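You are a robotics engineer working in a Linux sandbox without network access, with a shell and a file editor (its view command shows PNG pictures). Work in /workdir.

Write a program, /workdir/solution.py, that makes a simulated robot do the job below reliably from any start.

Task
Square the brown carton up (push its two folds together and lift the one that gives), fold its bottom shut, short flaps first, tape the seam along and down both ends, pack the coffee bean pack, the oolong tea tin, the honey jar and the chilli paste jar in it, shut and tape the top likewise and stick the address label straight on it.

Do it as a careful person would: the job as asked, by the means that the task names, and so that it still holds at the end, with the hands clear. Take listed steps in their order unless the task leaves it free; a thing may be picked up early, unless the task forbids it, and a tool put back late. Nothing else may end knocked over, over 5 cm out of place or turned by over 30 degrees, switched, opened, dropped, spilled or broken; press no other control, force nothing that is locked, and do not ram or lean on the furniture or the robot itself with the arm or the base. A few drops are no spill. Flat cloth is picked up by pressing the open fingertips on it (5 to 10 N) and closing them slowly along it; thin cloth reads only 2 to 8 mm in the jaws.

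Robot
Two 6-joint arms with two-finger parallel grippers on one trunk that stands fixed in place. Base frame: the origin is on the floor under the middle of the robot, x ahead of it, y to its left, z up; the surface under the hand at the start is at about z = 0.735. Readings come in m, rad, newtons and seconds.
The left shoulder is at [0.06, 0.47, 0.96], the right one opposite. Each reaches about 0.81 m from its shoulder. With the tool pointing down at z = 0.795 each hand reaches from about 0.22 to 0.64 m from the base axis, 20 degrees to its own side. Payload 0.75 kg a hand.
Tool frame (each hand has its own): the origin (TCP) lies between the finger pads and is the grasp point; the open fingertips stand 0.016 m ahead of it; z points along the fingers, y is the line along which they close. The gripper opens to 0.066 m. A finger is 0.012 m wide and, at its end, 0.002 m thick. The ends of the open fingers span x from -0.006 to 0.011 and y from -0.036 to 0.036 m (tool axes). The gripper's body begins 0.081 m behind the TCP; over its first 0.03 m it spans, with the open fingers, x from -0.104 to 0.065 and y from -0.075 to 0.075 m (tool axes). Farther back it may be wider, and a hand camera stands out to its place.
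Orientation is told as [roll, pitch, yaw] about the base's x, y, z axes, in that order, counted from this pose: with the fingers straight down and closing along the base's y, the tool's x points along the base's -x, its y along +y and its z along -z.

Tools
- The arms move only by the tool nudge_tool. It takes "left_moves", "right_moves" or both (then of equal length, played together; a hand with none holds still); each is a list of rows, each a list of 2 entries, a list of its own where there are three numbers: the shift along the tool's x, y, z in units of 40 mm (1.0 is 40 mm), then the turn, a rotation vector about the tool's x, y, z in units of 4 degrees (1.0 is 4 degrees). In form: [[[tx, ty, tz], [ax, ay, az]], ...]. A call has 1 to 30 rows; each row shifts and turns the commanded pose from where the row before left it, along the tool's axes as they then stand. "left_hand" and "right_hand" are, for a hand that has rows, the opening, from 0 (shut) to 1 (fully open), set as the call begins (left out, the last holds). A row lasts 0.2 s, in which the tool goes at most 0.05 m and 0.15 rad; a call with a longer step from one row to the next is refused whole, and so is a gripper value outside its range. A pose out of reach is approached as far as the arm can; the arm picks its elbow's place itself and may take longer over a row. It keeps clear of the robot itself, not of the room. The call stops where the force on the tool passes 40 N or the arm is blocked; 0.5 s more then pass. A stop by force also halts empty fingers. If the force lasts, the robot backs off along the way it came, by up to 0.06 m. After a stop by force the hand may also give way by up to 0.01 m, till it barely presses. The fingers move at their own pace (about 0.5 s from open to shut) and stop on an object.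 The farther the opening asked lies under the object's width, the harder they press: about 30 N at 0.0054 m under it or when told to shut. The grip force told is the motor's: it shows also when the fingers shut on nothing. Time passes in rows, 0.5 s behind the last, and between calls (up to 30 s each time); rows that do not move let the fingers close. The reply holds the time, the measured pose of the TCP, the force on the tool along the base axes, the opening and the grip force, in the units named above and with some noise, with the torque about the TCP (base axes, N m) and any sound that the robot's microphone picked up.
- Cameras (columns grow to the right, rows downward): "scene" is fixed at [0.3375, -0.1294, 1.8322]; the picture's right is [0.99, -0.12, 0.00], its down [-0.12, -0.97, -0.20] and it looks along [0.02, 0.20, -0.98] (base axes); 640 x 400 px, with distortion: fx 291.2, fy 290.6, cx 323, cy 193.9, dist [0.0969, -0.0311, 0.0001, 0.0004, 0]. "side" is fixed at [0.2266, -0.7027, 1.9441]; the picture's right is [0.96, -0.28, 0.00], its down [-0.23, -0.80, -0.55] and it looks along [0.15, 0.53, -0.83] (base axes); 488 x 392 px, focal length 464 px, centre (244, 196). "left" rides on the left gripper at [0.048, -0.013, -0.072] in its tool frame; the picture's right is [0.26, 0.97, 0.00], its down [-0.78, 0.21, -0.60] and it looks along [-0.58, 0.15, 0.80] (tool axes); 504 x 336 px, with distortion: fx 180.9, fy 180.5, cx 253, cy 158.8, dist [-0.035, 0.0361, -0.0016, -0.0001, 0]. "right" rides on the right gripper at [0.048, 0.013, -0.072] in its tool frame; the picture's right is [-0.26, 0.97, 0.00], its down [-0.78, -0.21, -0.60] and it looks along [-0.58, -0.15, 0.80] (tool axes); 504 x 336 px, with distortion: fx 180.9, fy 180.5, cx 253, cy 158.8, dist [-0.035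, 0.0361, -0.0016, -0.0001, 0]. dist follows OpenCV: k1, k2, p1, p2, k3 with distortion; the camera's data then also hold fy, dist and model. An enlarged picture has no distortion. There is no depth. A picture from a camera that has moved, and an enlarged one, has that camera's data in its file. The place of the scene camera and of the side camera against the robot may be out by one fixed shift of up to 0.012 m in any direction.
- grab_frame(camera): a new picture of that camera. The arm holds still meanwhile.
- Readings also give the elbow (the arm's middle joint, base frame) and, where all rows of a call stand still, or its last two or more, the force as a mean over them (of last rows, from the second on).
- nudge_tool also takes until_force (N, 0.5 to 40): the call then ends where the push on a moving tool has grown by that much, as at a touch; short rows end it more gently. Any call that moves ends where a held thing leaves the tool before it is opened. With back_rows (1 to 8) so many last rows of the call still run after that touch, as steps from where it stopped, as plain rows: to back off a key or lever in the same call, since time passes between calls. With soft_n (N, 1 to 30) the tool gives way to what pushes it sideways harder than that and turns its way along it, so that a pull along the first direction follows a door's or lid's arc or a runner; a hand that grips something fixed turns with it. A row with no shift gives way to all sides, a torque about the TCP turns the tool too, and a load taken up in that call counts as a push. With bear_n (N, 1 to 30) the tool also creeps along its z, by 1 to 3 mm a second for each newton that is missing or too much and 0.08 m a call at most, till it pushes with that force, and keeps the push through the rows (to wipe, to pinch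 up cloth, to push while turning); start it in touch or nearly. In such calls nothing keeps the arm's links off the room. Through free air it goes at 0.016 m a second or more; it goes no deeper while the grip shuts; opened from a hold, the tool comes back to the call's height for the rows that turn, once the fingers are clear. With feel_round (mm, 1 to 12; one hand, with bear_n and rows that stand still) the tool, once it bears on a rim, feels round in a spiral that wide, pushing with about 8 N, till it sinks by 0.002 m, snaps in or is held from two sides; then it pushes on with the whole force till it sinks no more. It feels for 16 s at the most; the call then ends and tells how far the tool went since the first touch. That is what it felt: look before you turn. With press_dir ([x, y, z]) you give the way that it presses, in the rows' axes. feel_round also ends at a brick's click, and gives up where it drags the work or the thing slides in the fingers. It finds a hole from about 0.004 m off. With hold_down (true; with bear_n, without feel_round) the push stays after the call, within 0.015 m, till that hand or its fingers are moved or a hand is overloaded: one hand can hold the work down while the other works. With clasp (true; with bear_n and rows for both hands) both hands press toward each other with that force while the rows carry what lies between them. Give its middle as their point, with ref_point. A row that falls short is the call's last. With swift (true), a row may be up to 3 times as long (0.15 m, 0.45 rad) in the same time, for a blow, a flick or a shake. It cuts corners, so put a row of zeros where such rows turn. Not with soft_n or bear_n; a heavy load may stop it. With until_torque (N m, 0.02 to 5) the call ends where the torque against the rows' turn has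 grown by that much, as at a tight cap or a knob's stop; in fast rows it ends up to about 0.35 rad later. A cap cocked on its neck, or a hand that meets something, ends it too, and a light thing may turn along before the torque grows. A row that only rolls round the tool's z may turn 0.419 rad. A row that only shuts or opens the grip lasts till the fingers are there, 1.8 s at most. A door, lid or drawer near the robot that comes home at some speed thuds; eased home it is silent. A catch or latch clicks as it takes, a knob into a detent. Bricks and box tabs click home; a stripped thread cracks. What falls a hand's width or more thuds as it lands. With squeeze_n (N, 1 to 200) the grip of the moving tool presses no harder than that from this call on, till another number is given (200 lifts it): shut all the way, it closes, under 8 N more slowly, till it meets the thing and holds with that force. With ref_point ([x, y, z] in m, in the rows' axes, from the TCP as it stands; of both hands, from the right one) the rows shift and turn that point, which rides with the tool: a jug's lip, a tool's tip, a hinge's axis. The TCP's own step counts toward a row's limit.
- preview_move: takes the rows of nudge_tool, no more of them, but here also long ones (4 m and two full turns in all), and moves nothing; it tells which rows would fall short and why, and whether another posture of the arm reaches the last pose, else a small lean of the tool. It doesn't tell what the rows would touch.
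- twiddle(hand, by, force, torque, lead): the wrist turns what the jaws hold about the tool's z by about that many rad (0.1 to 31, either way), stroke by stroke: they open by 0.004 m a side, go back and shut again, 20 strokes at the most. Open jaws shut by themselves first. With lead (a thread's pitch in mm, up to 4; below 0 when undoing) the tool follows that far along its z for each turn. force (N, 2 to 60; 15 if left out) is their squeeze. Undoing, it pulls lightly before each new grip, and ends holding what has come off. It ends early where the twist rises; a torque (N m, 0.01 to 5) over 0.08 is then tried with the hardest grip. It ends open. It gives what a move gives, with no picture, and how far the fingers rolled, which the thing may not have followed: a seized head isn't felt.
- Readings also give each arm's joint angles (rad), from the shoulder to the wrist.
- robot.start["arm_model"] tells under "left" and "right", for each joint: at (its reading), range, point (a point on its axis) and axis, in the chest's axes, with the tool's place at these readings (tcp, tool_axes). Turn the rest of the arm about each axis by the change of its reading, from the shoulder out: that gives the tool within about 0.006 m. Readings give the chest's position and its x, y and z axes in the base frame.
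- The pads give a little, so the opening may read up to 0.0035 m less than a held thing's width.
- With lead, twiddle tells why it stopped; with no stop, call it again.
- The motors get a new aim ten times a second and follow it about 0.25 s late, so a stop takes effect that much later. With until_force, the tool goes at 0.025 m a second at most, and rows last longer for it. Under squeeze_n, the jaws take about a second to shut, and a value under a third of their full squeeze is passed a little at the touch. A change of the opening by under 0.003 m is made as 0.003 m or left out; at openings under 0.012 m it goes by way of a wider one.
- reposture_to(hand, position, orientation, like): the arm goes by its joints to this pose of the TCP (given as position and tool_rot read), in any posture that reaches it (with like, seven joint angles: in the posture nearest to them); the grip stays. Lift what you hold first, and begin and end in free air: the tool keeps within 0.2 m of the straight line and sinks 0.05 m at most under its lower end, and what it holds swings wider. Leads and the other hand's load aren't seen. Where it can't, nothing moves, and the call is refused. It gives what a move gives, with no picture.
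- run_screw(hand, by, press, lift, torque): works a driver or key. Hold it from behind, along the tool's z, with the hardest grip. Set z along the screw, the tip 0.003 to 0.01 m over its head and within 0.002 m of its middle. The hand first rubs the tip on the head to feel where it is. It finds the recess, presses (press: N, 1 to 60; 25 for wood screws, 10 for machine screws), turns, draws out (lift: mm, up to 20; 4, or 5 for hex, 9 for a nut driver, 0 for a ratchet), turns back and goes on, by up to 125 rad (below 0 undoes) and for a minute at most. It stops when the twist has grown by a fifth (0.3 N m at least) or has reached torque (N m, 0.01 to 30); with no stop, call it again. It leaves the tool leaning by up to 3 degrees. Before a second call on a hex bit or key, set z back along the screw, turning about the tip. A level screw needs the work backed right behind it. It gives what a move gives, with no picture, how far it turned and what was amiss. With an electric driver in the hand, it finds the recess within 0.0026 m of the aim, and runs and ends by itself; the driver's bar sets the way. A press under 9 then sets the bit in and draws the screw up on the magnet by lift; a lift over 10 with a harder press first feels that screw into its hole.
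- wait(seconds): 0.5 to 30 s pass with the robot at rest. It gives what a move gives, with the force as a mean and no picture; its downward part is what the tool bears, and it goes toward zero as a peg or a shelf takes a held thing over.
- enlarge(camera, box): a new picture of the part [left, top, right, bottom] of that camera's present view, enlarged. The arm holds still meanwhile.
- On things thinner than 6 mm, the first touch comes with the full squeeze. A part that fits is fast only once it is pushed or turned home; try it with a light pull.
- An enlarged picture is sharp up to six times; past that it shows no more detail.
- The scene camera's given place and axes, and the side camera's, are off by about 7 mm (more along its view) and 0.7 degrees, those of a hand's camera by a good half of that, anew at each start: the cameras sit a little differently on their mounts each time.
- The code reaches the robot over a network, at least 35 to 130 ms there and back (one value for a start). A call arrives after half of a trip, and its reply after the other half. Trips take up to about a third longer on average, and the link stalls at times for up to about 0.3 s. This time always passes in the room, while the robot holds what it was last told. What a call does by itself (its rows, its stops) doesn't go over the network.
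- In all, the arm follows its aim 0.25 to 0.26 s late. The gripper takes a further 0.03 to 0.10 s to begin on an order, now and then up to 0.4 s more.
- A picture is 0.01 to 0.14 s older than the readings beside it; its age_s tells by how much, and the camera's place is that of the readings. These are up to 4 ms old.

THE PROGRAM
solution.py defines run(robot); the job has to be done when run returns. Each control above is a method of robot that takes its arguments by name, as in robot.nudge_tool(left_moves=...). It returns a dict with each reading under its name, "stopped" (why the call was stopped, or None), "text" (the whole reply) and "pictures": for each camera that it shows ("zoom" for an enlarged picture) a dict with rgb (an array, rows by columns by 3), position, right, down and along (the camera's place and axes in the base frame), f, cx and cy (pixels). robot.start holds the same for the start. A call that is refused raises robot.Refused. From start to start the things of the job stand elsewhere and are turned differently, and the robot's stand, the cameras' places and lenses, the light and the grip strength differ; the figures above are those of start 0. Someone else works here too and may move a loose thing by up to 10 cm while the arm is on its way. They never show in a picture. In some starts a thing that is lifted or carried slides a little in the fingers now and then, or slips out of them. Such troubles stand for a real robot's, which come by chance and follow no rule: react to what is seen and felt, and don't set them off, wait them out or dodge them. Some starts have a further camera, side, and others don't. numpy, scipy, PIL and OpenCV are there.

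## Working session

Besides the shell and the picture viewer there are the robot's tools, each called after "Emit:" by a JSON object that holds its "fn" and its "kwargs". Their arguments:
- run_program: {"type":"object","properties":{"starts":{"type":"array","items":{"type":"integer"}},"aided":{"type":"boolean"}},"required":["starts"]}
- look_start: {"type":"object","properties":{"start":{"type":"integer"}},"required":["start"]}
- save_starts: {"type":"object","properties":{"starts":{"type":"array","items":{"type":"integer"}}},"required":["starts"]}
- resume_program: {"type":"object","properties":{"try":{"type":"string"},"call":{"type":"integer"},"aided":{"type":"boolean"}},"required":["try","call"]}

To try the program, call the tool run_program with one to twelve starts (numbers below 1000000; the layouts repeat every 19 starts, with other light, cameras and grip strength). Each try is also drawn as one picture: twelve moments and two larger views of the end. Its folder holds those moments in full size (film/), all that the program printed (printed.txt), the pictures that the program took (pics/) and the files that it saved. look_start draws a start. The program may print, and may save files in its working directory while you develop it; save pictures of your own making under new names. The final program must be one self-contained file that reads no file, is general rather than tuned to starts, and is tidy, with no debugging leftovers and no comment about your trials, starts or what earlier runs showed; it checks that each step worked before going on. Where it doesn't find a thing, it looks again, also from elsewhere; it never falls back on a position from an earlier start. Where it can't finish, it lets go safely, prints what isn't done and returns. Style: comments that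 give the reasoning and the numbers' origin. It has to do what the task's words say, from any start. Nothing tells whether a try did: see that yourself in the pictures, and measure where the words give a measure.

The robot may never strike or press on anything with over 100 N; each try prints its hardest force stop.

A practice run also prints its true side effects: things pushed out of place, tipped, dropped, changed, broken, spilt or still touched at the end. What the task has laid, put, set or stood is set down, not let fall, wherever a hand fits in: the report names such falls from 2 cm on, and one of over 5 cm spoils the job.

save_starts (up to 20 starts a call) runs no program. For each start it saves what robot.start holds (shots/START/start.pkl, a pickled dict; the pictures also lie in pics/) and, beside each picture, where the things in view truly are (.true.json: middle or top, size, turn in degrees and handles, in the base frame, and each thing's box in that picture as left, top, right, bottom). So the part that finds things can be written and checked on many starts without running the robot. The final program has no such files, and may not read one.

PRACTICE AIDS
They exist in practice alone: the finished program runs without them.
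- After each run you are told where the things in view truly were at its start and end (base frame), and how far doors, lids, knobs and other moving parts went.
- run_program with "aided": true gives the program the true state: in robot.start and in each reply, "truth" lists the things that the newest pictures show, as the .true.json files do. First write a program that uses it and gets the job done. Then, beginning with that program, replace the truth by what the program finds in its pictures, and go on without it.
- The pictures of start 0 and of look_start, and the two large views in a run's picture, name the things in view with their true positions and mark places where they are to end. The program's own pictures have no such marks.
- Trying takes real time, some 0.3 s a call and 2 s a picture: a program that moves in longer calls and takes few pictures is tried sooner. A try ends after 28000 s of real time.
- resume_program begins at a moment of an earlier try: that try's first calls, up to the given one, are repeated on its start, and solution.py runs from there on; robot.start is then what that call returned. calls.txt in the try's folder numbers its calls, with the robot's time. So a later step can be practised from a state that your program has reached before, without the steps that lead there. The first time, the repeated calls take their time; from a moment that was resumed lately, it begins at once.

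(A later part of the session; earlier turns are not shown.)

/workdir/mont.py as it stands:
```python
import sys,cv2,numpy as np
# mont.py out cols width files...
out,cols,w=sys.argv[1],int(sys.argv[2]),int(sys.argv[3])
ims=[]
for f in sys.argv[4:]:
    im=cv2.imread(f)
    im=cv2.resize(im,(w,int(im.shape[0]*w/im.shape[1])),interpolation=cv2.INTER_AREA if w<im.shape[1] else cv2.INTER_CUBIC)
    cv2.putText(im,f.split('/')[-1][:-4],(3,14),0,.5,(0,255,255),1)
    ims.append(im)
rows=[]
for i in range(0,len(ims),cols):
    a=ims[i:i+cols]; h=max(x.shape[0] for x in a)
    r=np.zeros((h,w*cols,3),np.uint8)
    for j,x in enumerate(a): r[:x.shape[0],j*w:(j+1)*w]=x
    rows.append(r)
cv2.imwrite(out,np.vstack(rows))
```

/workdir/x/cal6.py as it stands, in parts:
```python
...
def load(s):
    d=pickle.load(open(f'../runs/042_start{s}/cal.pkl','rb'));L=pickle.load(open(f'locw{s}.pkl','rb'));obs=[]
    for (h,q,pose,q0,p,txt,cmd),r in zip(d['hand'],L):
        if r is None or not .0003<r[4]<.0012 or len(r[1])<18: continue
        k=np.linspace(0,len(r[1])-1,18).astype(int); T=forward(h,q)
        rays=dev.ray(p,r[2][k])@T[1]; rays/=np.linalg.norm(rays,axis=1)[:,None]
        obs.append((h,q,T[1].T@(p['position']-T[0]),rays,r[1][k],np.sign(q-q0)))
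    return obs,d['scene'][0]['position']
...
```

View /workdir/v/m.png

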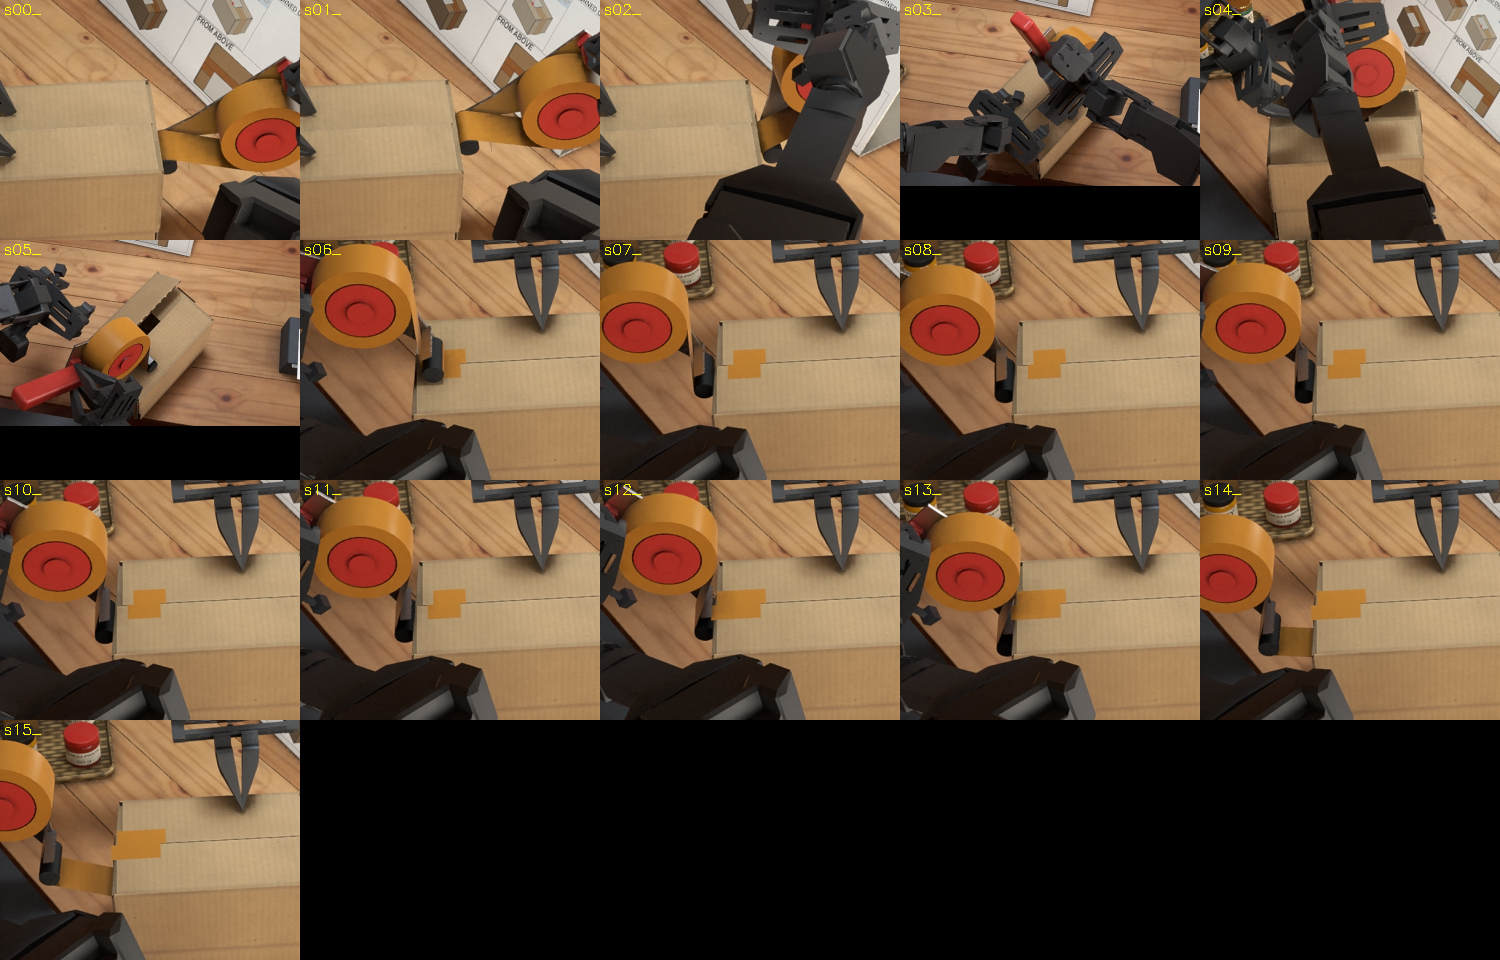

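```bash
cd /workdir && cp e1.py x/e_tape4.py
cat x/e_short.py x/e_long4.py x/e_long7.py
```

```text
import full
SIDES=(('left',-1),('right',1))
def run(robot):
    rig,ex=resume(robot,'037_start7','there'); QUIET[0]=True; devroom(rig,7)
    E=vec(.439,.047,.862); e1=-Y
    rig.grip({h:.02 for h in HANDS}); rig.move({h:shifted(rig.goal(h),Z*.06) for h in HANDS})
    rig.room.put('carton',E,np.eye(3),vec(.08,.115,.127))
    def push(s,a,r=.055,al=60):
        hinge=E+e1*s*.11+Z*.046; u=Z*np.cos(a*DEG)-e1*s*np.sin(a*DEG); n=Z*np.sin(a*DEG)+e1*s*np.cos(a*DEG)
        z=-s*e1*np.cos(al*DEG)-Z*np.sin(al*DEG)
        return posed(axes_zx(z,-(s*e1-Z)),vec(0,0,TIP),hinge+u*r+n*.007)
    def both(*w): return {h:[push(s,*k) for k in w] for h,s in SIDES}
    rig.enter([0],lambda o:both((-25,.06,45),(90,.055,55),(137,.04,78)),'fold',skip=('carton',),opening=0); rig.settle(*HANDS)
    def show(t): angles(rig,t); P('      ',rig.force('left'),rig.force('right'))
    rig.move(both((0,.055,45),(30,.055,45),(60,.055,50),(90,.055,55)),step=.008); show(90)
    rig.move(both((60,.055,50),(30,.055,45)),step=.008); snap(rig,E,cam='side')
    rig.move(both((60,.055,50),(90,.055,60),(110,.05,70)),step=.008); show(110)
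    rig.move(both((125,.045,75)),step=.006); show(125); rig.move(both((137,.04,78)),step=.006); show(137); snap(rig,E,cam='side')
    rig.move(both((110,.05,70),(90,.055,60),(50,.06,50)),step=.008); snap(rig,E,cam='side'); pb(rig); ck(rig,'short')
import full
def run(robot):
    rig,ex=resume(robot,'038_start7','short'); QUIET[0]=True; tr=devroom(rig,7)
    E=vec(.450,.046,.861); L=E+Z*.051; W=.066; T=vec(0,0,TIP)
    rig.move({h:shifted(rig.goal(h),Z*.06+Y*.04*-SIGN[h]) for h in HANDS})
    rig.room.put('carton',E,np.eye(3),vec(.08,.115,.127))
    def A(s,el): return axes_zx(-s*Y*np.cos(el*DEG)-Z*np.sin(el*DEG),Z)
    def flap(hinge,out,a,r,n): return hinge+(Z*np.cos(a*DEG)-out*np.sin(a*DEG))*r+(Z*np.sin(a*DEG)+out*np.cos(a*DEG))*n
    def push(s,a,r,el,x): return posed(A(s,el),T,flap(L+Y*s*.11-Z*.005+X*x,s*Y,a,r,.006))
    def lpush(sx,a,Ax,y,r=.055,n=.006): return posed(Ax,T,flap(L+X*sx*.075+Y*y,sx*X,a,r,n))
    def turn(p,a,sx=-1):
        H=L+X*sx*.075; R=rot_y(-sx*a*DEG); return H+R@(p[0]-H),R@p[1]
    def back(p,d): return shifted(p,-p[1][:,2]*d)
    def both(a,r): return {'left':push(1,a+6,r,45,.03),'right':push(-1,a,r*.7,45,-.0768)}
    def seq(*w): return {h:[both(*k)[h] for k in w] for h in HANDS}
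    def show(t): angles(rig,t); P('      ',rig.force('left'),rig.force('right'),[np.round((rig.pose(h)[0]-rig.goal(h)[0])*1000) for h in HANDS],[rig.width(h) for h in HANDS],rig.reading['right_finger_force'])
    rig.enter([0],lambda o:seq((-25,.08),(85,.05)),'fold',skip=('carton',),opening=.025); rig.grip({'left':0},rows=1); rig.settle(*HANDS)
    rig.move(seq((0,.06),(30,.05),(60,.05),(87,.05)),step=.008); rig.settle(*HANDS); show(85)
    rig.grip({'right':0}); show('pinched'); p=rig.goal('right')
    if not rig.move({'right':[turn(p,a) for a in range(5,41,5)]},step=.005,turn=.06): return
    show(40); ck(rig,'forty')
    hp=posed(A(1,15),T,L+vec(-.0768,.08,.056))
    rig.move({'left':[shifted(rig.goal('left'),Z*.04+Y*.05),back(turn(hp,37),.05)]},step=.015,opening={'left':.03}); rig.settle('left')
    rig.move({'left':turn(hp,37)},step=.012); rig.settle('left'); rig.grip({'left':0}); show('left pinch')
    rig.grip({'right':.02}); show('right open'); q=rig.goal('right'); snap(rig,L-Y*.1,.12,cam='side',show=False)
    rig.move({'right':back(q,.02)},step=.008); show('right 20')
    rig.move({'right':back(q,.06)},step=.012); rig.move({'right':shifted(back(q,.06),-Y*.03)},step=.012); show('right out')
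    rig.move({'left':[turn(hp,a) for a in (45,55,65)]},step=.006,turn=.08); show('left 65')
    AR=A(-1,50)
    rig.move({'right':[shifted(lpush(-1,65,AR,-.05),Z*.06-Y*.03),shifted(lpush(-1,65,AR,-.05),Z*.02)]},opening={'right':0}); rig.settle('right')
    rig.move({'right':lpush(-1,60,AR,-.05)},step=.006); show('right on')
    rig.grip({'left':.016}); rig.move({'left':back(rig.goal('left'),.06)},step=.012); show('left out')
    rig.move({'right':[lpush(-1,75,AR,-.05),lpush(-1,90,AR,-.05,.052,.002)]},step=.006); show('near shut'); snap(rig,E,cam='side',show=False)
    AL=A(1,40)
    rig.move({'left':[shifted(lpush(1,-15,AL,.08),Y*.07),lpush(1,-15,AL,.08)]},opening={'left':0}); rig.settle('left')
    rig.move({'left':[lpush(1,a,AL,.07,n=.006 if a<90 else .003) for a in(0,20,40,60,75,90)]},step=.008); show('far shut'); snap(rig,E,cam='side',show=False)
    rig.move({'left':[lpush(1,a,AL,.07) for a in(70,50,35)],'right':[lpush(-1,a,AR,-.05) for a in(70,50,35)]},step=.01); rig.move({h:shifted(rig.goal(h),Z*.04-SIGN[h]*Y*.04) for h in HANDS}); show('free'); snap(rig,E,cam='side',show=False)
    pb(rig); ck(rig,'free',E=E)
import full
def run(robot):
    rig,ex=resume(robot,'052_start7','forty'); QUIET[0]=True; tr=devroom(rig,7)
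    E=vec(.450,.046,.861); L=E+Z*.051; W=.066; T=vec(0,0,TIP)
    rig.room.put('carton',E,np.eye(3),vec(.08,.115,.127))
    def A(s,el): return axes_zx(-s*Y*np.cos(el*DEG)-Z*np.sin(el*DEG),Z)
    def turn(p,a,sx=-1):
        H=L+X*sx*.075; R=rot_y(-sx*a*DEG); return H+R@(p[0]-H),R@p[1]
    def back(p,d): return shifted(p,-p[1][:,2]*d)
    def show(t): angles(rig,t); P('      ',rig.force('left'),rig.force('right'),[np.round((rig.pose(h)[0]-rig.goal(h)[0])*1000) for h in HANDS],[rig.width(h) for h in HANDS])
    hp=posed(A(1,12),T,L+vec(-.0768,.086,.052)); fp=posed(A(-1,12),T,L+vec(.0768,-.088,.057))
    C=vec(.40,.05,.861); p=turn(hp,45)
    def carried(k): R=rot_z(k*66*DEG); return E+(C-E)*k+R@(p[0]-E),R@p[1]
    rig.move({'left':shifted(rig.goal('left'),Z*.04+Y*.08)},step=.015,opening={'left':.03})
    rig.enter([0],lambda o:{'left':[back(turn(hp,37),.06),turn(hp,37),turn(hp,82),p]+[carried(k) for k in (.3,.6,1)]},'high',skip=('carton','right'),opening=.03); rig.settle('left')
    rig.move({'left':turn(hp,37)},step=.012); rig.settle('left'); rig.grip({'left':0}); show('left pinch')
    rig.move({'left':shifted(rig.goal('left'),-Z*.003)}); show('press')
    q=turn(rig.goal('right'),-4); R=rot_y(35*DEG); q=shifted(q,-R@X*.005); rig.move({'right':q},opening={'right':.014}); show('right open')
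    rig.move({'right':shifted(q,R@vec(0,-.02,.003))},step=.006); show('right 20')
    rig.move({'right':shifted(q,R@vec(0,-.06,.012))},step=.012); show('right out')
    rig.move({'right':shifted(q,R@vec(0,-.09,.04))}); rig.move({'left':turn(hp,37)})
    rig.enter([0],lambda o:{'right':[back(fp,.05),fp,turn(fp,40,1),turn(fp,82,1)]},'far',skip=('carton',),opening=.03); rig.settle('right')
    rig.move({'right':fp},step=.012); rig.settle('right'); rig.grip({'right':0}); show('right pinch')
    if rig.width('right')<.001: return
    def both(*w): return {'left':[turn(hp,a) for a,b in w],'right':[turn(fp,b,1) for a,b in w]}
    rig.move(both((42,12),(49,24),(56,36),(63,48),(70,60),(74,72),(80,82)),step=.008,turn=.1); show(82)
    rig.move(both((70,70),(58,58),(45,45)),step=.008,turn=.1); show(45)
    rig.grip({'right':.035}); rig.move({'right':back(rig.goal('right'),.07)},step=.012); show('right off')
    rig.move({'right':shifted(rig.goal('right'),-Y*.06+Z*.03)})
    rig.move({'left':[carried(k) for k in np.linspace(.1,1,10)]},step=.012,turn=.08); show('turned')
    rig.grip({'left':.035}); rig.move({'left':back(rig.goal('left'),.05)},step=.012); snap(rig,C,.25); pb(rig)
    B=boxpose(rig) if not os.environ.get('DRY') else (C,rot_z(-30*DEG)); t=-B[1][:,0]; top=B[0]+Z*.0545
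    H=posed(axes_zx(-t*np.cos(50*DEG)-Z*np.sin(50*DEG),Z),T,top+t*.07)
    rig.room.put('carton',B[0],B[1],vec(.115,.11,.08))
    rig.enter([0],lambda o:{'left':[shifted(H,Z*.075),H]},'hold',skip=('carton',),opening=W); rig.settle('left')
    rig.move({'left':shifted(H,-Z*.001)},step=.008); snap(rig,C,.2,'side'); show('held'); pb(rig); ck(rig,'shut',top=top,t=t)
    g=tr['red tape gun']; Rg=rot_z(g['yaw']*DEG); G=(vec(*g['centre'])-Rg@vec(-.036,-.0095,0),Rg)
    grasp=(vec(-.076,-.026,.006),DOWN); K=compose(G,grasp)
    rig.enter([0],lambda o:{'right':[shifted(K,Z*.08),K]},'gun',skip=('red tape gun',),opening=.045); rig.settle('right')
    rig.move({'right':K},step=.012); rig.settle('right'); rig.grip({'right':0},rows=5); gunpose(rig,grasp)
    rig.move({'right':shifted(K,Z*.2)},step=.015); snap(rig,G[0]+Z*.15,.25,'side'); grasp=gunpose(rig,grasp)
    ck(rig,'gun',top=top,t=t,grasp=grasp,G=G)
```

```bash
cd /workdir && python3 - <<'EOF'
import json,glob
for s in range(19):
    tr={}
    for f in glob.glob(f'shots/{s}/pics/*.true.json'):
        d=json.load(open(f))
        for t in (d if isinstance(d,list) else d.get('things',d)): tr[t['name']]=t
    g=lambda n:(tr[n]['centre'][:2],tr[n]['yaw']) if n in tr else None
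    print(s,g('brown carton'),g('red tape gun'),g('label feeder'),g('flat produce tray'))
EOF
python3 mont.py v/m.png 4 400 shots/{1,2,3,4,5,6,8,9,10,11,12,13}/pics/000_scene.png
```

```text
0 ([0.418, 0.085], -91.0) None None ([0.413, 0.445], 102.0)
1 ([0.374, 0.029], -87.0) None None ([0.388, 0.398], 70.0)
2 ([0.421, 0.072], -95.0) ([0.455, -0.261], 1.0) None None
3 ([0.373, 0.016], -91.0) None None ([0.465, 0.27], -172.0)
4 ([0.375, 0.031], -84.0) ([0.407, -0.299], 4.0) None None
5 ([0.418, 0.076], -102.0) None None ([0.494, 0.4], 0.0)
6 ([0.445, 0.229], -90.0) None ([0.47, -0.256], -90.0) ([0.424, 0.475], -158.0)
7 ([0.361, 0.13], -91.0) ([0.419, -0.195], 4.0) ([0.42, -0.356], -90.0) ([0.388, 0.467], -28.0)
8 ([0.372, 0.176], -92.0) ([0.409, -0.165], 0.0) None ([0.367, 0.425], -127.0)
9 ([0.475, 0.043], -84.0) None None ([0.505, 0.351], 117.0)
10 ([0.445, 0.179], -90.0) ([0.476, -0.171], 0.0) None None
11 None None None None
12 ([0.436, 0.242], -95.0) ([0.448, -0.112], 0.0) ([0.47, -0.256], -90.0) None
13 ([0.378, 0.239], -93.0) ([0.422, -0.106], -2.0) ([0.42, -0.256], -90.0) ([0.366, 0.563], -11.0)
14 None None None None
15 ([0.43, 0.176], -87.0) ([0.453, -0.164], 3.0) None ([0.48, 0.425], -72.0)
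16 ([0.42, 0.117], -93.0) None None ([0.495, 0.378], 16.0)
17 ([0.445, 0.08], -90.0) None None None
18 ([0.411, 0.177], -79.0) ([0.459, -0.153], -2.0) None ([0.425, 0.486], -160.0)
```

View /workdir/v/m.png

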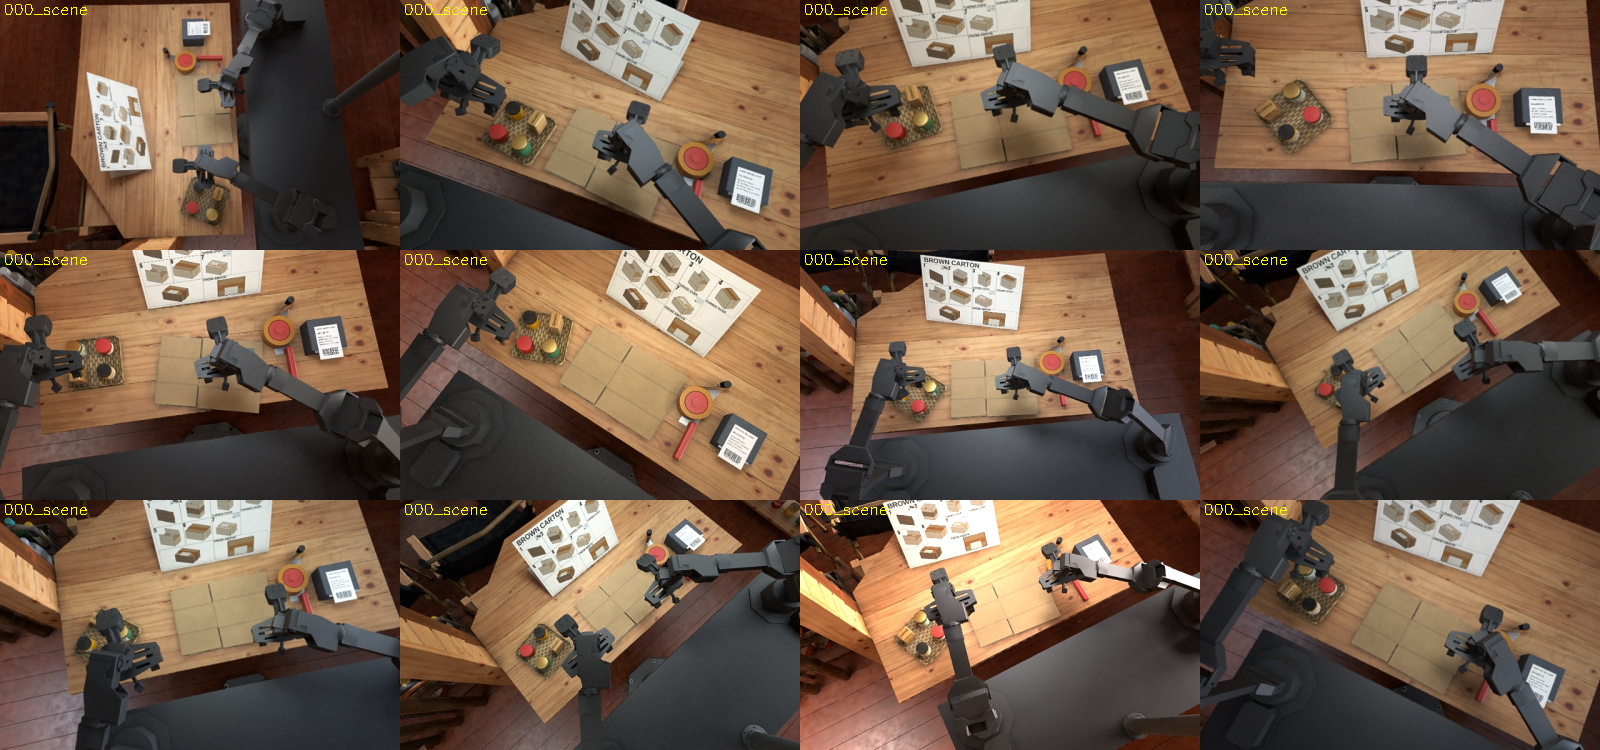

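```bash
cd /workdir && cut -c1-200 runs/038_start7/log.txt | sed 's/ \[(\[.*//' | head -30; cut -c1-200 runs/040_start7/log.txt | sed 's/ \[(\[.*//' | head -30; cat x/e_t1.py x/e_clasp.py
```

```text
   CHOICE fold 1.0 0
   ANG 90 bbf=1 bw=92 fbf=1 lbf=81 ltf=0 lw=88 rbf=82 rtf=0 rw=88
       [-3.6  5.3  2.8] [-2.6 -5.3  2.4]
   ANG s00_ bbf=1 bw=92 fbf=1 lbf=40 ltf=0 lw=88 rbf=40 rtf=0 rw=88
   ANG 110 bbf=0 bw=92 fbf=0 lbf=89 ltf=0 lw=88 rbf=91 rtf=0 rw=88
       [-3.1  8.3 13. ] [-3.6 -9.2  9. ]
   ANG 125 bbf=0 bw=92 fbf=0 lbf=93 ltf=0 lw=88 rbf=95 rtf=0 rw=88
       [-2.2  6.5 15. ] [-0.9 -6.2 15.8]
   ANG 137 bbf=0 bw=92 fbf=0 lbf=96 ltf=0 lw=88 rbf=98 rtf=0 rw=88
       [-2.9  4.1 20.1] [-0.4 -2.3 15.8]
   ANG s01_ bbf=0 bw=92 fbf=0 lbf=96 ltf=0 lw=88 rbf=98 rtf=0 rw=88
   ANG s02_ bbf=0 bw=93 fbf=1 lbf=51 ltf=0 lw=87 rbf=52 rtf=0 rw=87
   BOX  [0.4407 0.0425 0.8612] a [ 0.012 -1.     0.   ] b [-0.001 -0.    -1.   ]
CK short 84
   CHOICE left 1.0 1
   CHOICE right 1.0 1
   CHOICE fold 1.0 0
   ANG 90 bbf=0 fbf=1 ftf=0 lbf=81 ltf=0 lw=88 rbf=82 rtf=0 rw=88
       [0.4 0.4 2.5] [ 1.1 -0.2  4.5] [array([ 1., -2.,  4.]), array([1., 1., 3.])]
   ANG s00_ bbf=0 fbf=1 ftf=0 lbf=81 ltf=0 lw=88 rbf=82 rtf=0 rw=88
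   ANG 105 bbf=0 fbf=1 ftf=1 lbf=94 ltf=0 lw=87 rbf=92 rtf=0 rw=87
       [-1.8  2.2  3.5] [-2.5 -1.6  4.3] [array([ 1., -2.,  2.]), array([3., 2., 5.])]
   ANG 120 bbf=0 fbf=1 ftf=1 lbf=104 ltf=0 lw=87 rbf=103 rtf=0 rw=87
       [-1.6  1.5  3.9] [-2.1 -0.8  5.5] [array([ 1., -2.,  3.]), array([2., 3., 6.])]
   ANG released bbf=0 fbf=1 ftf=1 lbf=55 ltf=0 lw=87 rbf=55 rtf=0 rw=87
       [ 0.6  0.1 -2. ] [ 3.1  2.3 -1.8] [array([ 2.,  0., -1.]), array([-0., -2., -3.])]
   ANG 92 bbf=0 fbf=0 ftf=1 lbf=83 ltf=0 lw=87 rbf=84 rtf=0 rw=87
       [ 0.7 -2.2  3.1] [1.  0.8 4.4] [array([ 1., -1.,  3.]), array([0., 1., 3.])]
CK straddle 96
   ANG (-0.048, 15) bbf=0 fbf=0 ftf=1 lbf=85 ltf=0 lw=87 rbf=84 rtf=0 rw=87
       [-2.8  1.8  1.6] [-2.1 -1.9  2.6] [array([2., 1., 2.]), array([ 2., -2.,  2.])]
   ANG (-0.04, 30) bbf=0 fbf=6 ftf=-0 lbf=86 ltf=0 lw=89 rbf=84 rtf=0 rw=89
       [-4.4  1.5  1.8] [-2.4 -1.8  3.2] [array([1., 0., 2.]), array([0., 0., 2.])]
   ANG (-0.033, 42) bbf=0 fbf=12 ftf=-0 lbf=86 ltf=0 lw=88 rbf=85 rtf=0 rw=88
       [-5.   1.9  2.2] [-4.8 -1.7  3.3] [array([ 1., -0.,  2.]), array([1., 1., 3.])]
   ANG (-0.025, 55) bbf=0 bw=92 fbf=19 lbf=86 ltf=0 lw=88 rbf=82 rtf=0 rw=88
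       [-4.5  1.5  4.9] [-5.9 -3.7  4.5] [array([ 1., -1.,  4.]), array([ 1., -0.,  4.])]
   ANG s01_ bbf=0 bw=92 fbf=19 lbf=86 ltf=0 lw=88 rbf=82 rtf=0 rw=88
   BOX  [0.4723 0.0415 0.861 ] a [-0.012 -1.     0.   ] b [-0.002  0.    -1.   ]
import full
SIDES=(('left',-1),('right',1))
def pin(s,g,back=0,e=-1,c=.022,k=1):
    z=-e*Y*np.cos(g*DEG)-Z*np.sin(g*DEG)
    return vec(s*.1118,e*.097,c)-z*back,axes_zy(z,-k*X)
def run(robot):
    rig,ex=resume(robot,'027_start7','square'); devroom(rig,7)
    C=vec(.4035,.013,.8135); e1=rot_z(-89*DEG)@X; R0=np.c_[e1,np.cross(Z,e1),Z]
    rig.room.put('carton',C,R0,vec(.12,.127,.079))
    def box(a,at,R=R0): return at,rot(-R[:,0]*a*DEG)@R
    def route(g,back,*w,**k): return {h:[compose(b,pin(s,g,back,**k)) for b in w] for h,s in SIDES}
    E=vec(.32,.013,.862)
    path=[box(*k) for k in((0,C),(0,C+Z*.04),(15,C+Z*.08),(30,C+Z*.1),(45,C+Z*.1-X*.02),(60,C+Z*.1-X*.045),(75,C+Z*.09-X*.065),(90,E+Z*.015))]
    rig.enter([0],lambda o:{h:route(27,.07,path[0])[h]+route(27,0,*path)[h] for h in HANDS},'pinch',skip=('carton','platform'),opening=.035); rig.settle(*HANDS); pb(rig,'entered')
    rig.move(route(27,0,path[0]),step=.012); rig.settle(*HANDS); rig.grip({h:0 for h in HANDS}); pb(rig,'pinched')
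    rig.move(route(27,0,*path[1:]),step=.015,turn=.08); pb(rig,'air')
    if not os.environ.get('DRY') and boxpose(rig)[0][2]<.86: return
    rig.move(route(27,0,box(90,E)),step=.005); pb(rig,'down')
    rig.grip({h:.025 for h in HANDS}); rig.move(route(0,0,box(90,E),c=0)); rig.move(route(-20,0,box(90,E),c=0)); rig.settle(*HANDS); pb(rig,'regrip'); angles(rig)
    rig.grip({h:0 for h in HANDS})
    E2=vec(.45,.05,.862); R1=np.c_[-Y,X,Z]
    rig.move(route(-20,0,box(90,E+Z*.012),box(90,E2+Z*.012,R1),c=0),step=.015); rig.settle(*HANDS); rig.move(route(-20,0,box(90,E2,R1),c=0),step=.005)
    pb(rig,'there'); snap(rig,E2,cam='side')
    B=box(90,E2,R1); ck(rig,'there',B=B)
    # fold pinched short flaps outwards, to find the range
    def fold(s,a,g=-20):
        H=vec(s*.11,-.046,0); R=rot_z(-s*a*DEG); p,A=pin(s,g,c=0)
        return compose(B,(H+R@(p-H),R@A))
    for a in (-30,-55): rig.move({h:[fold(s,a+20),fold(s,a+10),fold(s,a)] for h,s in SIDES},step=.008); angles(rig,a); P(rig.force('left'),rig.force('right'))
    rig.move({h:[fold(s,-45),fold(s,-35)] for h,s in SIDES},step=.008); rig.grip({h:.06 for h in HANDS}); angles(rig,'open'); snap(rig,E2,cam='side')
import full
def run(robot):
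    rig,ex=resume(robot,'027_start7','square')
    C=vec(.4035,.013,.8135); e1=rot_z(-89*DEG)@X; R0=np.c_[e1,np.cross(Z,e1),Z]
    def clasp(s,gap,al=30,d0=-55,off=vec(0,-.005,.012),k=1):
        d=vec(0,np.sin(d0*DEG),np.cos(d0*DEG)); z=-s*X*np.cos(al*DEG)-d*np.sin(al*DEG)
        return posed(axes_zx(z,k*(s*X-d)),vec(0,0,TIP),X*s*(.1135+.0065*np.sin(al*DEG)+gap)+off)
    KC={}
    def box(a,at): return at,rot(-e1*a*DEG)@R0
    def route(gap,*w): return {h:[compose(box(*k),clasp(s,gap,k=KC[s])) for k in w] for h,s in(('left',-1),('right',1))}
    E=vec(.42,.02,.862)
    path=[(0,C),(0,C+Z*.03),(15,C+Z*.07),(30,C+Z*.09),(45,E+Z*.045),(60,E+Z*.045),(75,E+Z*.035),(90,E+Z*.015)]
    for h,s in(('left',-1),('right',1)):
        o=[[compose(box(*p),clasp(s,0,k=k)) for p in path] for k in(1,-1)]
        KC[s]=1 if enter(rig,h,*o,up=Z*.12+e1*s*.02) is o[0] else -1
    rig.move(route(.012,(0,C)),opening={h:.06 for h in HANDS}); rig.settle(*HANDS)
    full.log_move=lambda *a:None
    def show(tag): pb(rig,tag); P('       ',wall(rig),*[(np.round((rig.pose(h)[0]-rig.goal(h)[0])*1e3),rig.force(h)) for h in HANDS])
    rig.move(route(-.012,(0,C)),step=.005); show('clasp')
    for k in ((0,C+Z*.01),(0,C+Z*.03),(7,C+Z*.05),(15,C+Z*.07),(22,C+Z*.08),(30,C+Z*.09),(38,E+Z*.045)):
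        rig.move(route(-.012,k),step=.012,turn=.07); show(k[0])
    rig.move(route(-.012,*path[4:5]),step=.012,turn=.07); snap(rig,C,cam='side'); pb(rig)
    if not os.environ.get('DRY') and boxpose(rig)[0][2]<.86: return
    rig.move(route(-.012,*path[5:]),step=.012,turn=.07); snap(rig,C,cam='side'); pb(rig)
    rig.move(route(-.012,(90,E-Z*.002)),step=.004); rig.move(route(.015,(90,E)),step=.006)
    snap(rig,C,cam='side'); pb(rig); ck(rig,'up')
    full.log_move=lambda *a:None
    K={}
    def push(s,a,r=.055,al=60):
        hinge=E+e1*s*.11+Z*.046; u=Z*np.cos(a*DEG)-e1*s*np.sin(a*DEG); n=Z*np.sin(a*DEG)+e1*s*np.cos(a*DEG)
        z=-s*e1*np.cos(al*DEG)-Z*np.sin(al*DEG)
        return posed(axes_zx(z,K.get(s,1)*(s*e1-Z)),vec(0,0,TIP),hinge+u*r+n*.007)
    def both(*w): return {h:[push(s,*k) for k in w] for h,s in(('left',-1),('right',1))}
    for h,s in(('left',-1),('right',1)):
        o=[]
        for k in(1,-1): K[s]=k; o.append(both((-20,.06,45),(90,.055,55),(137,.04,78))[h])
        K[s]=1 if enter(rig,h,*o,up=Z*.06+e1*s*.03,leave=Z*.1+e1*s*.05) is o[0] else -1
    rig.move(both((-20,.06,45)),opening={h:.0 for h in HANDS}); rig.settle(*HANDS)
    rig.move(both((0,.055,45),(30,.055,45),(60,.055,50),(90,.055,55)),step=.008); snap(rig,C,cam='side')
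    rig.move(both((60,.055,50),(30,.055,45)),step=.008); snap(rig,C,cam='side')
    rig.move(both((60,.055,50),(90,.055,60),(110,.05,70)),step=.008); snap(rig,C,cam='side')
    rig.move(both((125,.045,75),(137,.04,78)),step=.006); snap(rig,C,cam='side')
    rig.move(both((110,.05,70),(90,.055,60),(50,.06,50)),step=.008); snap(rig,C,cam='side'); pb(rig); ck(rig,'short')
```

```bash
cd /workdir
cat x/e_square2.py x/e_overbend.py; python3 - <<'EOF'
import json
d=json.load(open('/workdir/shots/7/pics/000_scene.true.json'))
for t in (d if isinstance(d,list) else d.get('things',d)): print({k:v for k,v in t.items() if k not in('box',)})
EOF
```

```text
import full
def run(robot):
    rig=devrig(robot,7); full.log_move=lambda *a:None
    c=rig.robot.truth['brown carton'];e1=rot_z(c['yaw']*DEG)@X; e2=np.cross(Z,e1); O=vec(*c['centre'][:2],TABLE)-e1*.11
    M=O+e1*.2+Z*.1+e2*.03
    CL=vec(-.005,.033,TIP); CR=vec(0,-.033,TIP)
    COR=np.array([[x,y,TIP] for x in(-.006,.007) for y in(-.035,-.033,.033,.035)])
    def RR(p,t,pitch=0):
        return posed(rot(e1*pitch*DEG)@axes_zx(-Z*np.cos(t*DEG)-e1*np.sin(t*DEG),-e2),CR,p)
    def RL(p,t=28,psi=45,lean=0):
        n=rot_z(-psi*DEG)@e1
        R=rot(-e2*lean*DEG)@axes_zy(-Z*np.cos(t*DEG)+n*np.sin(t*DEG),-n)
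        return posed(R,CL,p-Z*((COR-CL)@R[2]).min())
    def tips():
        a=place(rig.pose('left'),CL)-O;b=place(rig.pose('right'),CR)-O
        return np.round([a@e1*1e3,a[2]*1e3,b@e1*1e3,b[2]*1e3],1),rig.force('left'),rig.force('right')
    def show(tag):
        T=rig.robot.truth;c=T['brown carton'];P('  ',tag,*tips(),T['left wall']['now'],c['foot_top_z'],c['centre'],c['yaw'],c['tilt'],rig.reading['stopped'])
        return T['left wall']['now']
    for h,p in (('left',RL(O-e1*.012+Z*.1)),('right',RR(O+e1*.38+Z*.1,15))):
        rig.swing(h,rig.arms[h].solve(p,rig.arms[h].goal)); rig.settle(h)
    rig.move({'left':RL(O-e1*.008+Z*.015),'right':RR(O+e1*.376+Z*.015,15)}); rig.settle(*HANDS)
    rig.move({'left':RL(O-e1*.006-Z*.002),'right':RR(O+e1*.375-Z*.002,15)},step=.005); show('touch')
    z0=place(rig.pose('right'),CR)[2]-TABLE; zl=place(rig.pose('left'),CL)[2]-TABLE
    rig.move({'left':RL(O-e1*.004+Z*(zl+.001)),'right':RR(O+e1*.373+Z*(z0+.0082),15)},step=.005); rig.settle('right',point=CR,within=vec(.002,.0015,.0007),rounds=8)
    show('down')
    def at(th,s,dx,dl,dr,lz,tl=(),tr=(15,)):
        return RL(O+e2*dx+e1*(s+dl)+Z*lz,*tl),RR(O+e2*dx+e1*(s+.22)+Z*.0035+(e1*np.cos(th*DEG)+Z*np.sin(th*DEG))*(.15-dr),*tr)
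    lz=zl+.001
    rig.move({'left':at(2,.003,0,.008,0,lz)[0]},step=.004); show('push')
    for a in ((2,.003,0,.012,.008,lz),(7,.003,0,.013,.012,lz),(12,0.003,0,.012,.013,lz),(20,0.003,0,.009,.011,.003),(30,.02,.01,.006,.008,.004,(28,65,5)),(45,.05,.025,.004,.007,.004,(22,85,18),(15,5)),(60,.08,.045,.002,.006,.004,(10,90,28),(15,12)),(75,.1,.045,0,.005,.004,(0,90,35),(15,20)),(84,.1,.045,-.001,.004,.004,(0,90,40),(12,25))):
        l,r=at(*a); rig.move({'left':l,'right':r},step=.006); th=show(a[:2])
        if a[0]==20 and th<8 and not os.environ.get('DRY'): return
    snap(rig,M,cam='side'); ck(rig,'open',O=O,e1=e1)
    l,r=at(86,.1,.045,-.001,.003,.004,(0,90,40),(3,25)); rig.move({'right':r},step=.004,turn=.04); show('press')
    rig.move({'left':[shifted(l,-e1*.02),shifted(l,-e1*.04+Z*.15)]},step=.015); show('left away')
    snap(rig,M,cam='side'); ck(rig,'held',O=O,e1=e1)
    for n,t in rig.robot.truth.items():
        if 'now' in t: P(n,t)
import full
def run(robot):
    rig,ex=resume(robot,'023_start7','held'); full.log_move=lambda *a:None
    O,e1=ex['O'],ex['e1']; e2=np.cross(Z,e1); CR=vec(0,-.033,TIP); M=vec(.4,.05,.85)
    def RR(p,t,pitch=0): return posed(rot(e1*pitch*DEG)@axes_zx(-Z*np.cos(t*DEG)-e1*np.sin(t*DEG),-e2),CR,p)
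    def at(th,dr,t=3): return RR(O+e2*.045+e1*.32+Z*.0035+(e1*np.cos(th*DEG)+Z*np.sin(th*DEG))*(.15-dr),t,25)
    def show(tag):
        P('  ',tag,np.round(place(rig.pose('right'),CR),3),rig.force('right'),wall(rig),rig.robot.truth.get('right wall',{}).get('pivot'),rig.reading['stopped'])
    rig.move({'left':shifted(rig.goal('left'),Y*.12+Z*.08)})
    for th in (95,105,115,125,133,137):
        rig.move({'right':at(th,.002)},step=.006); show(th)
    snap(rig,M,cam='side')
    for th,dr in ((125,.002),(110,.001),(100,0),(92,-.002),(88,-.006)):
        rig.move({'right':at(th,dr)},step=.006); show(th)
    rig.move({'right':shifted(rig.goal('right'),Z*.03)},step=.006); show('off')
    rig.move({'right':shifted(rig.goal('right'),Z*.08-Y*.08)}); snap(rig,M,cam='side'); ck(rig,'square')
{'name': 'brown carton', 'centre': [0.361, 0.13, 0.737], 'size': [0.22, 0.101, 0.004], 'yaw': -91.0, 'tilt': 0, 'foot_top_z': [0.735, 0.738]}
{'name': 'coffee bean pack', 'centre': [0.369, 0.528, 0.779], 'size': [0.052, 0.036, 0.078], 'yaw': -28.0, 'tilt': 0, 'foot_top_z': [0.74, 0.818]}
{'name': 'brown carton inside', 'top': [0.316, 0.131, 0.813], 'size': [0.208, 0.138], 'yaw': -91.0}
{'name': 'oolong tea tin', 'centre': [0.449, 0.486, 0.776], 'size': [0.05, 0.05, 0.072], 'yaw': -28.0, 'tilt': 0, 'foot_top_z': [0.74, 0.812]}
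{'name': 'honey jar', 'centre': [0.327, 0.449, 0.771], 'size': [0.048, 0.048, 0.062], 'yaw': -28.0, 'tilt': 0, 'foot_top_z': [0.74, 0.802]}
{'name': 'chilli paste jar', 'centre': [0.406, 0.406, 0.765], 'size': [0.052, 0.052, 0.05], 'yaw': -28.0, 'tilt': 0, 'foot_top_z': [0.74, 0.79]}
{'name': 'address label', 'centre': [0.394, -0.356, 0.81], 'size': [0.076, 0.114, 0.0], 'yaw': -90.0, 'tilt': 0, 'foot_top_z': [0.809, 0.811]}
{'name': 'label feeder', 'centre': [0.42, -0.356, 0.772], 'size': [0.12, 0.118, 0.075], 'yaw': -90.0, 'tilt': 0, 'foot_top_z': [0.735, 0.81]}
{'name': 'red tape gun', 'centre': [0.419, -0.195, 0.764], 'size': [0.307, 0.125, 0.058], 'yaw': 4.0, 'tilt': 0, 'foot_top_z': [0.735, 0.793], 'handles': [[0.327, -0.218, 0.764]]}
{'name': 'flat produce tray', 'centre': [0.388, 0.467, 0.742], 'size': [0.18, 0.19, 0.014], 'yaw': -28.0, 'tilt': 0, 'foot_top_z': [0.735, 0.749]}
{'name': 'brown carton left bottom flap', 'centre': [0.276, 0.166, 0.743], 'handles': [[0.246, 0.143, 0.744]], 'moves': 'turns', 'axis': [-0.02, -1.0, 0.03], 'pivot': [0.315, 0.166, 0.743], 'now': 0.0, 'shut_open': [90.0, 0.0]}
{'name': 'brown carton left wall', 'centre': [0.361, 0.165, 0.743], 'moves': 'turns', 'axis': [-1.0, 0.02, 0.0], 'pivot': [0.36, 0.09, 0.744], 'now': 2.0, 'shut_open': [90.0, 0.0]}
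{'name': 'brown carton front bottom flap', 'centre': [0.272, 0.131, 0.737], 'handles': [[0.243, 0.168, 0.737]], 'moves': 'turns', 'axis': [0.02, 1.0, 0.0], 'pivot': [0.31, 0.131, 0.737], 'now': 0.0, 'shut_open': [90.0, 0.0]}
```

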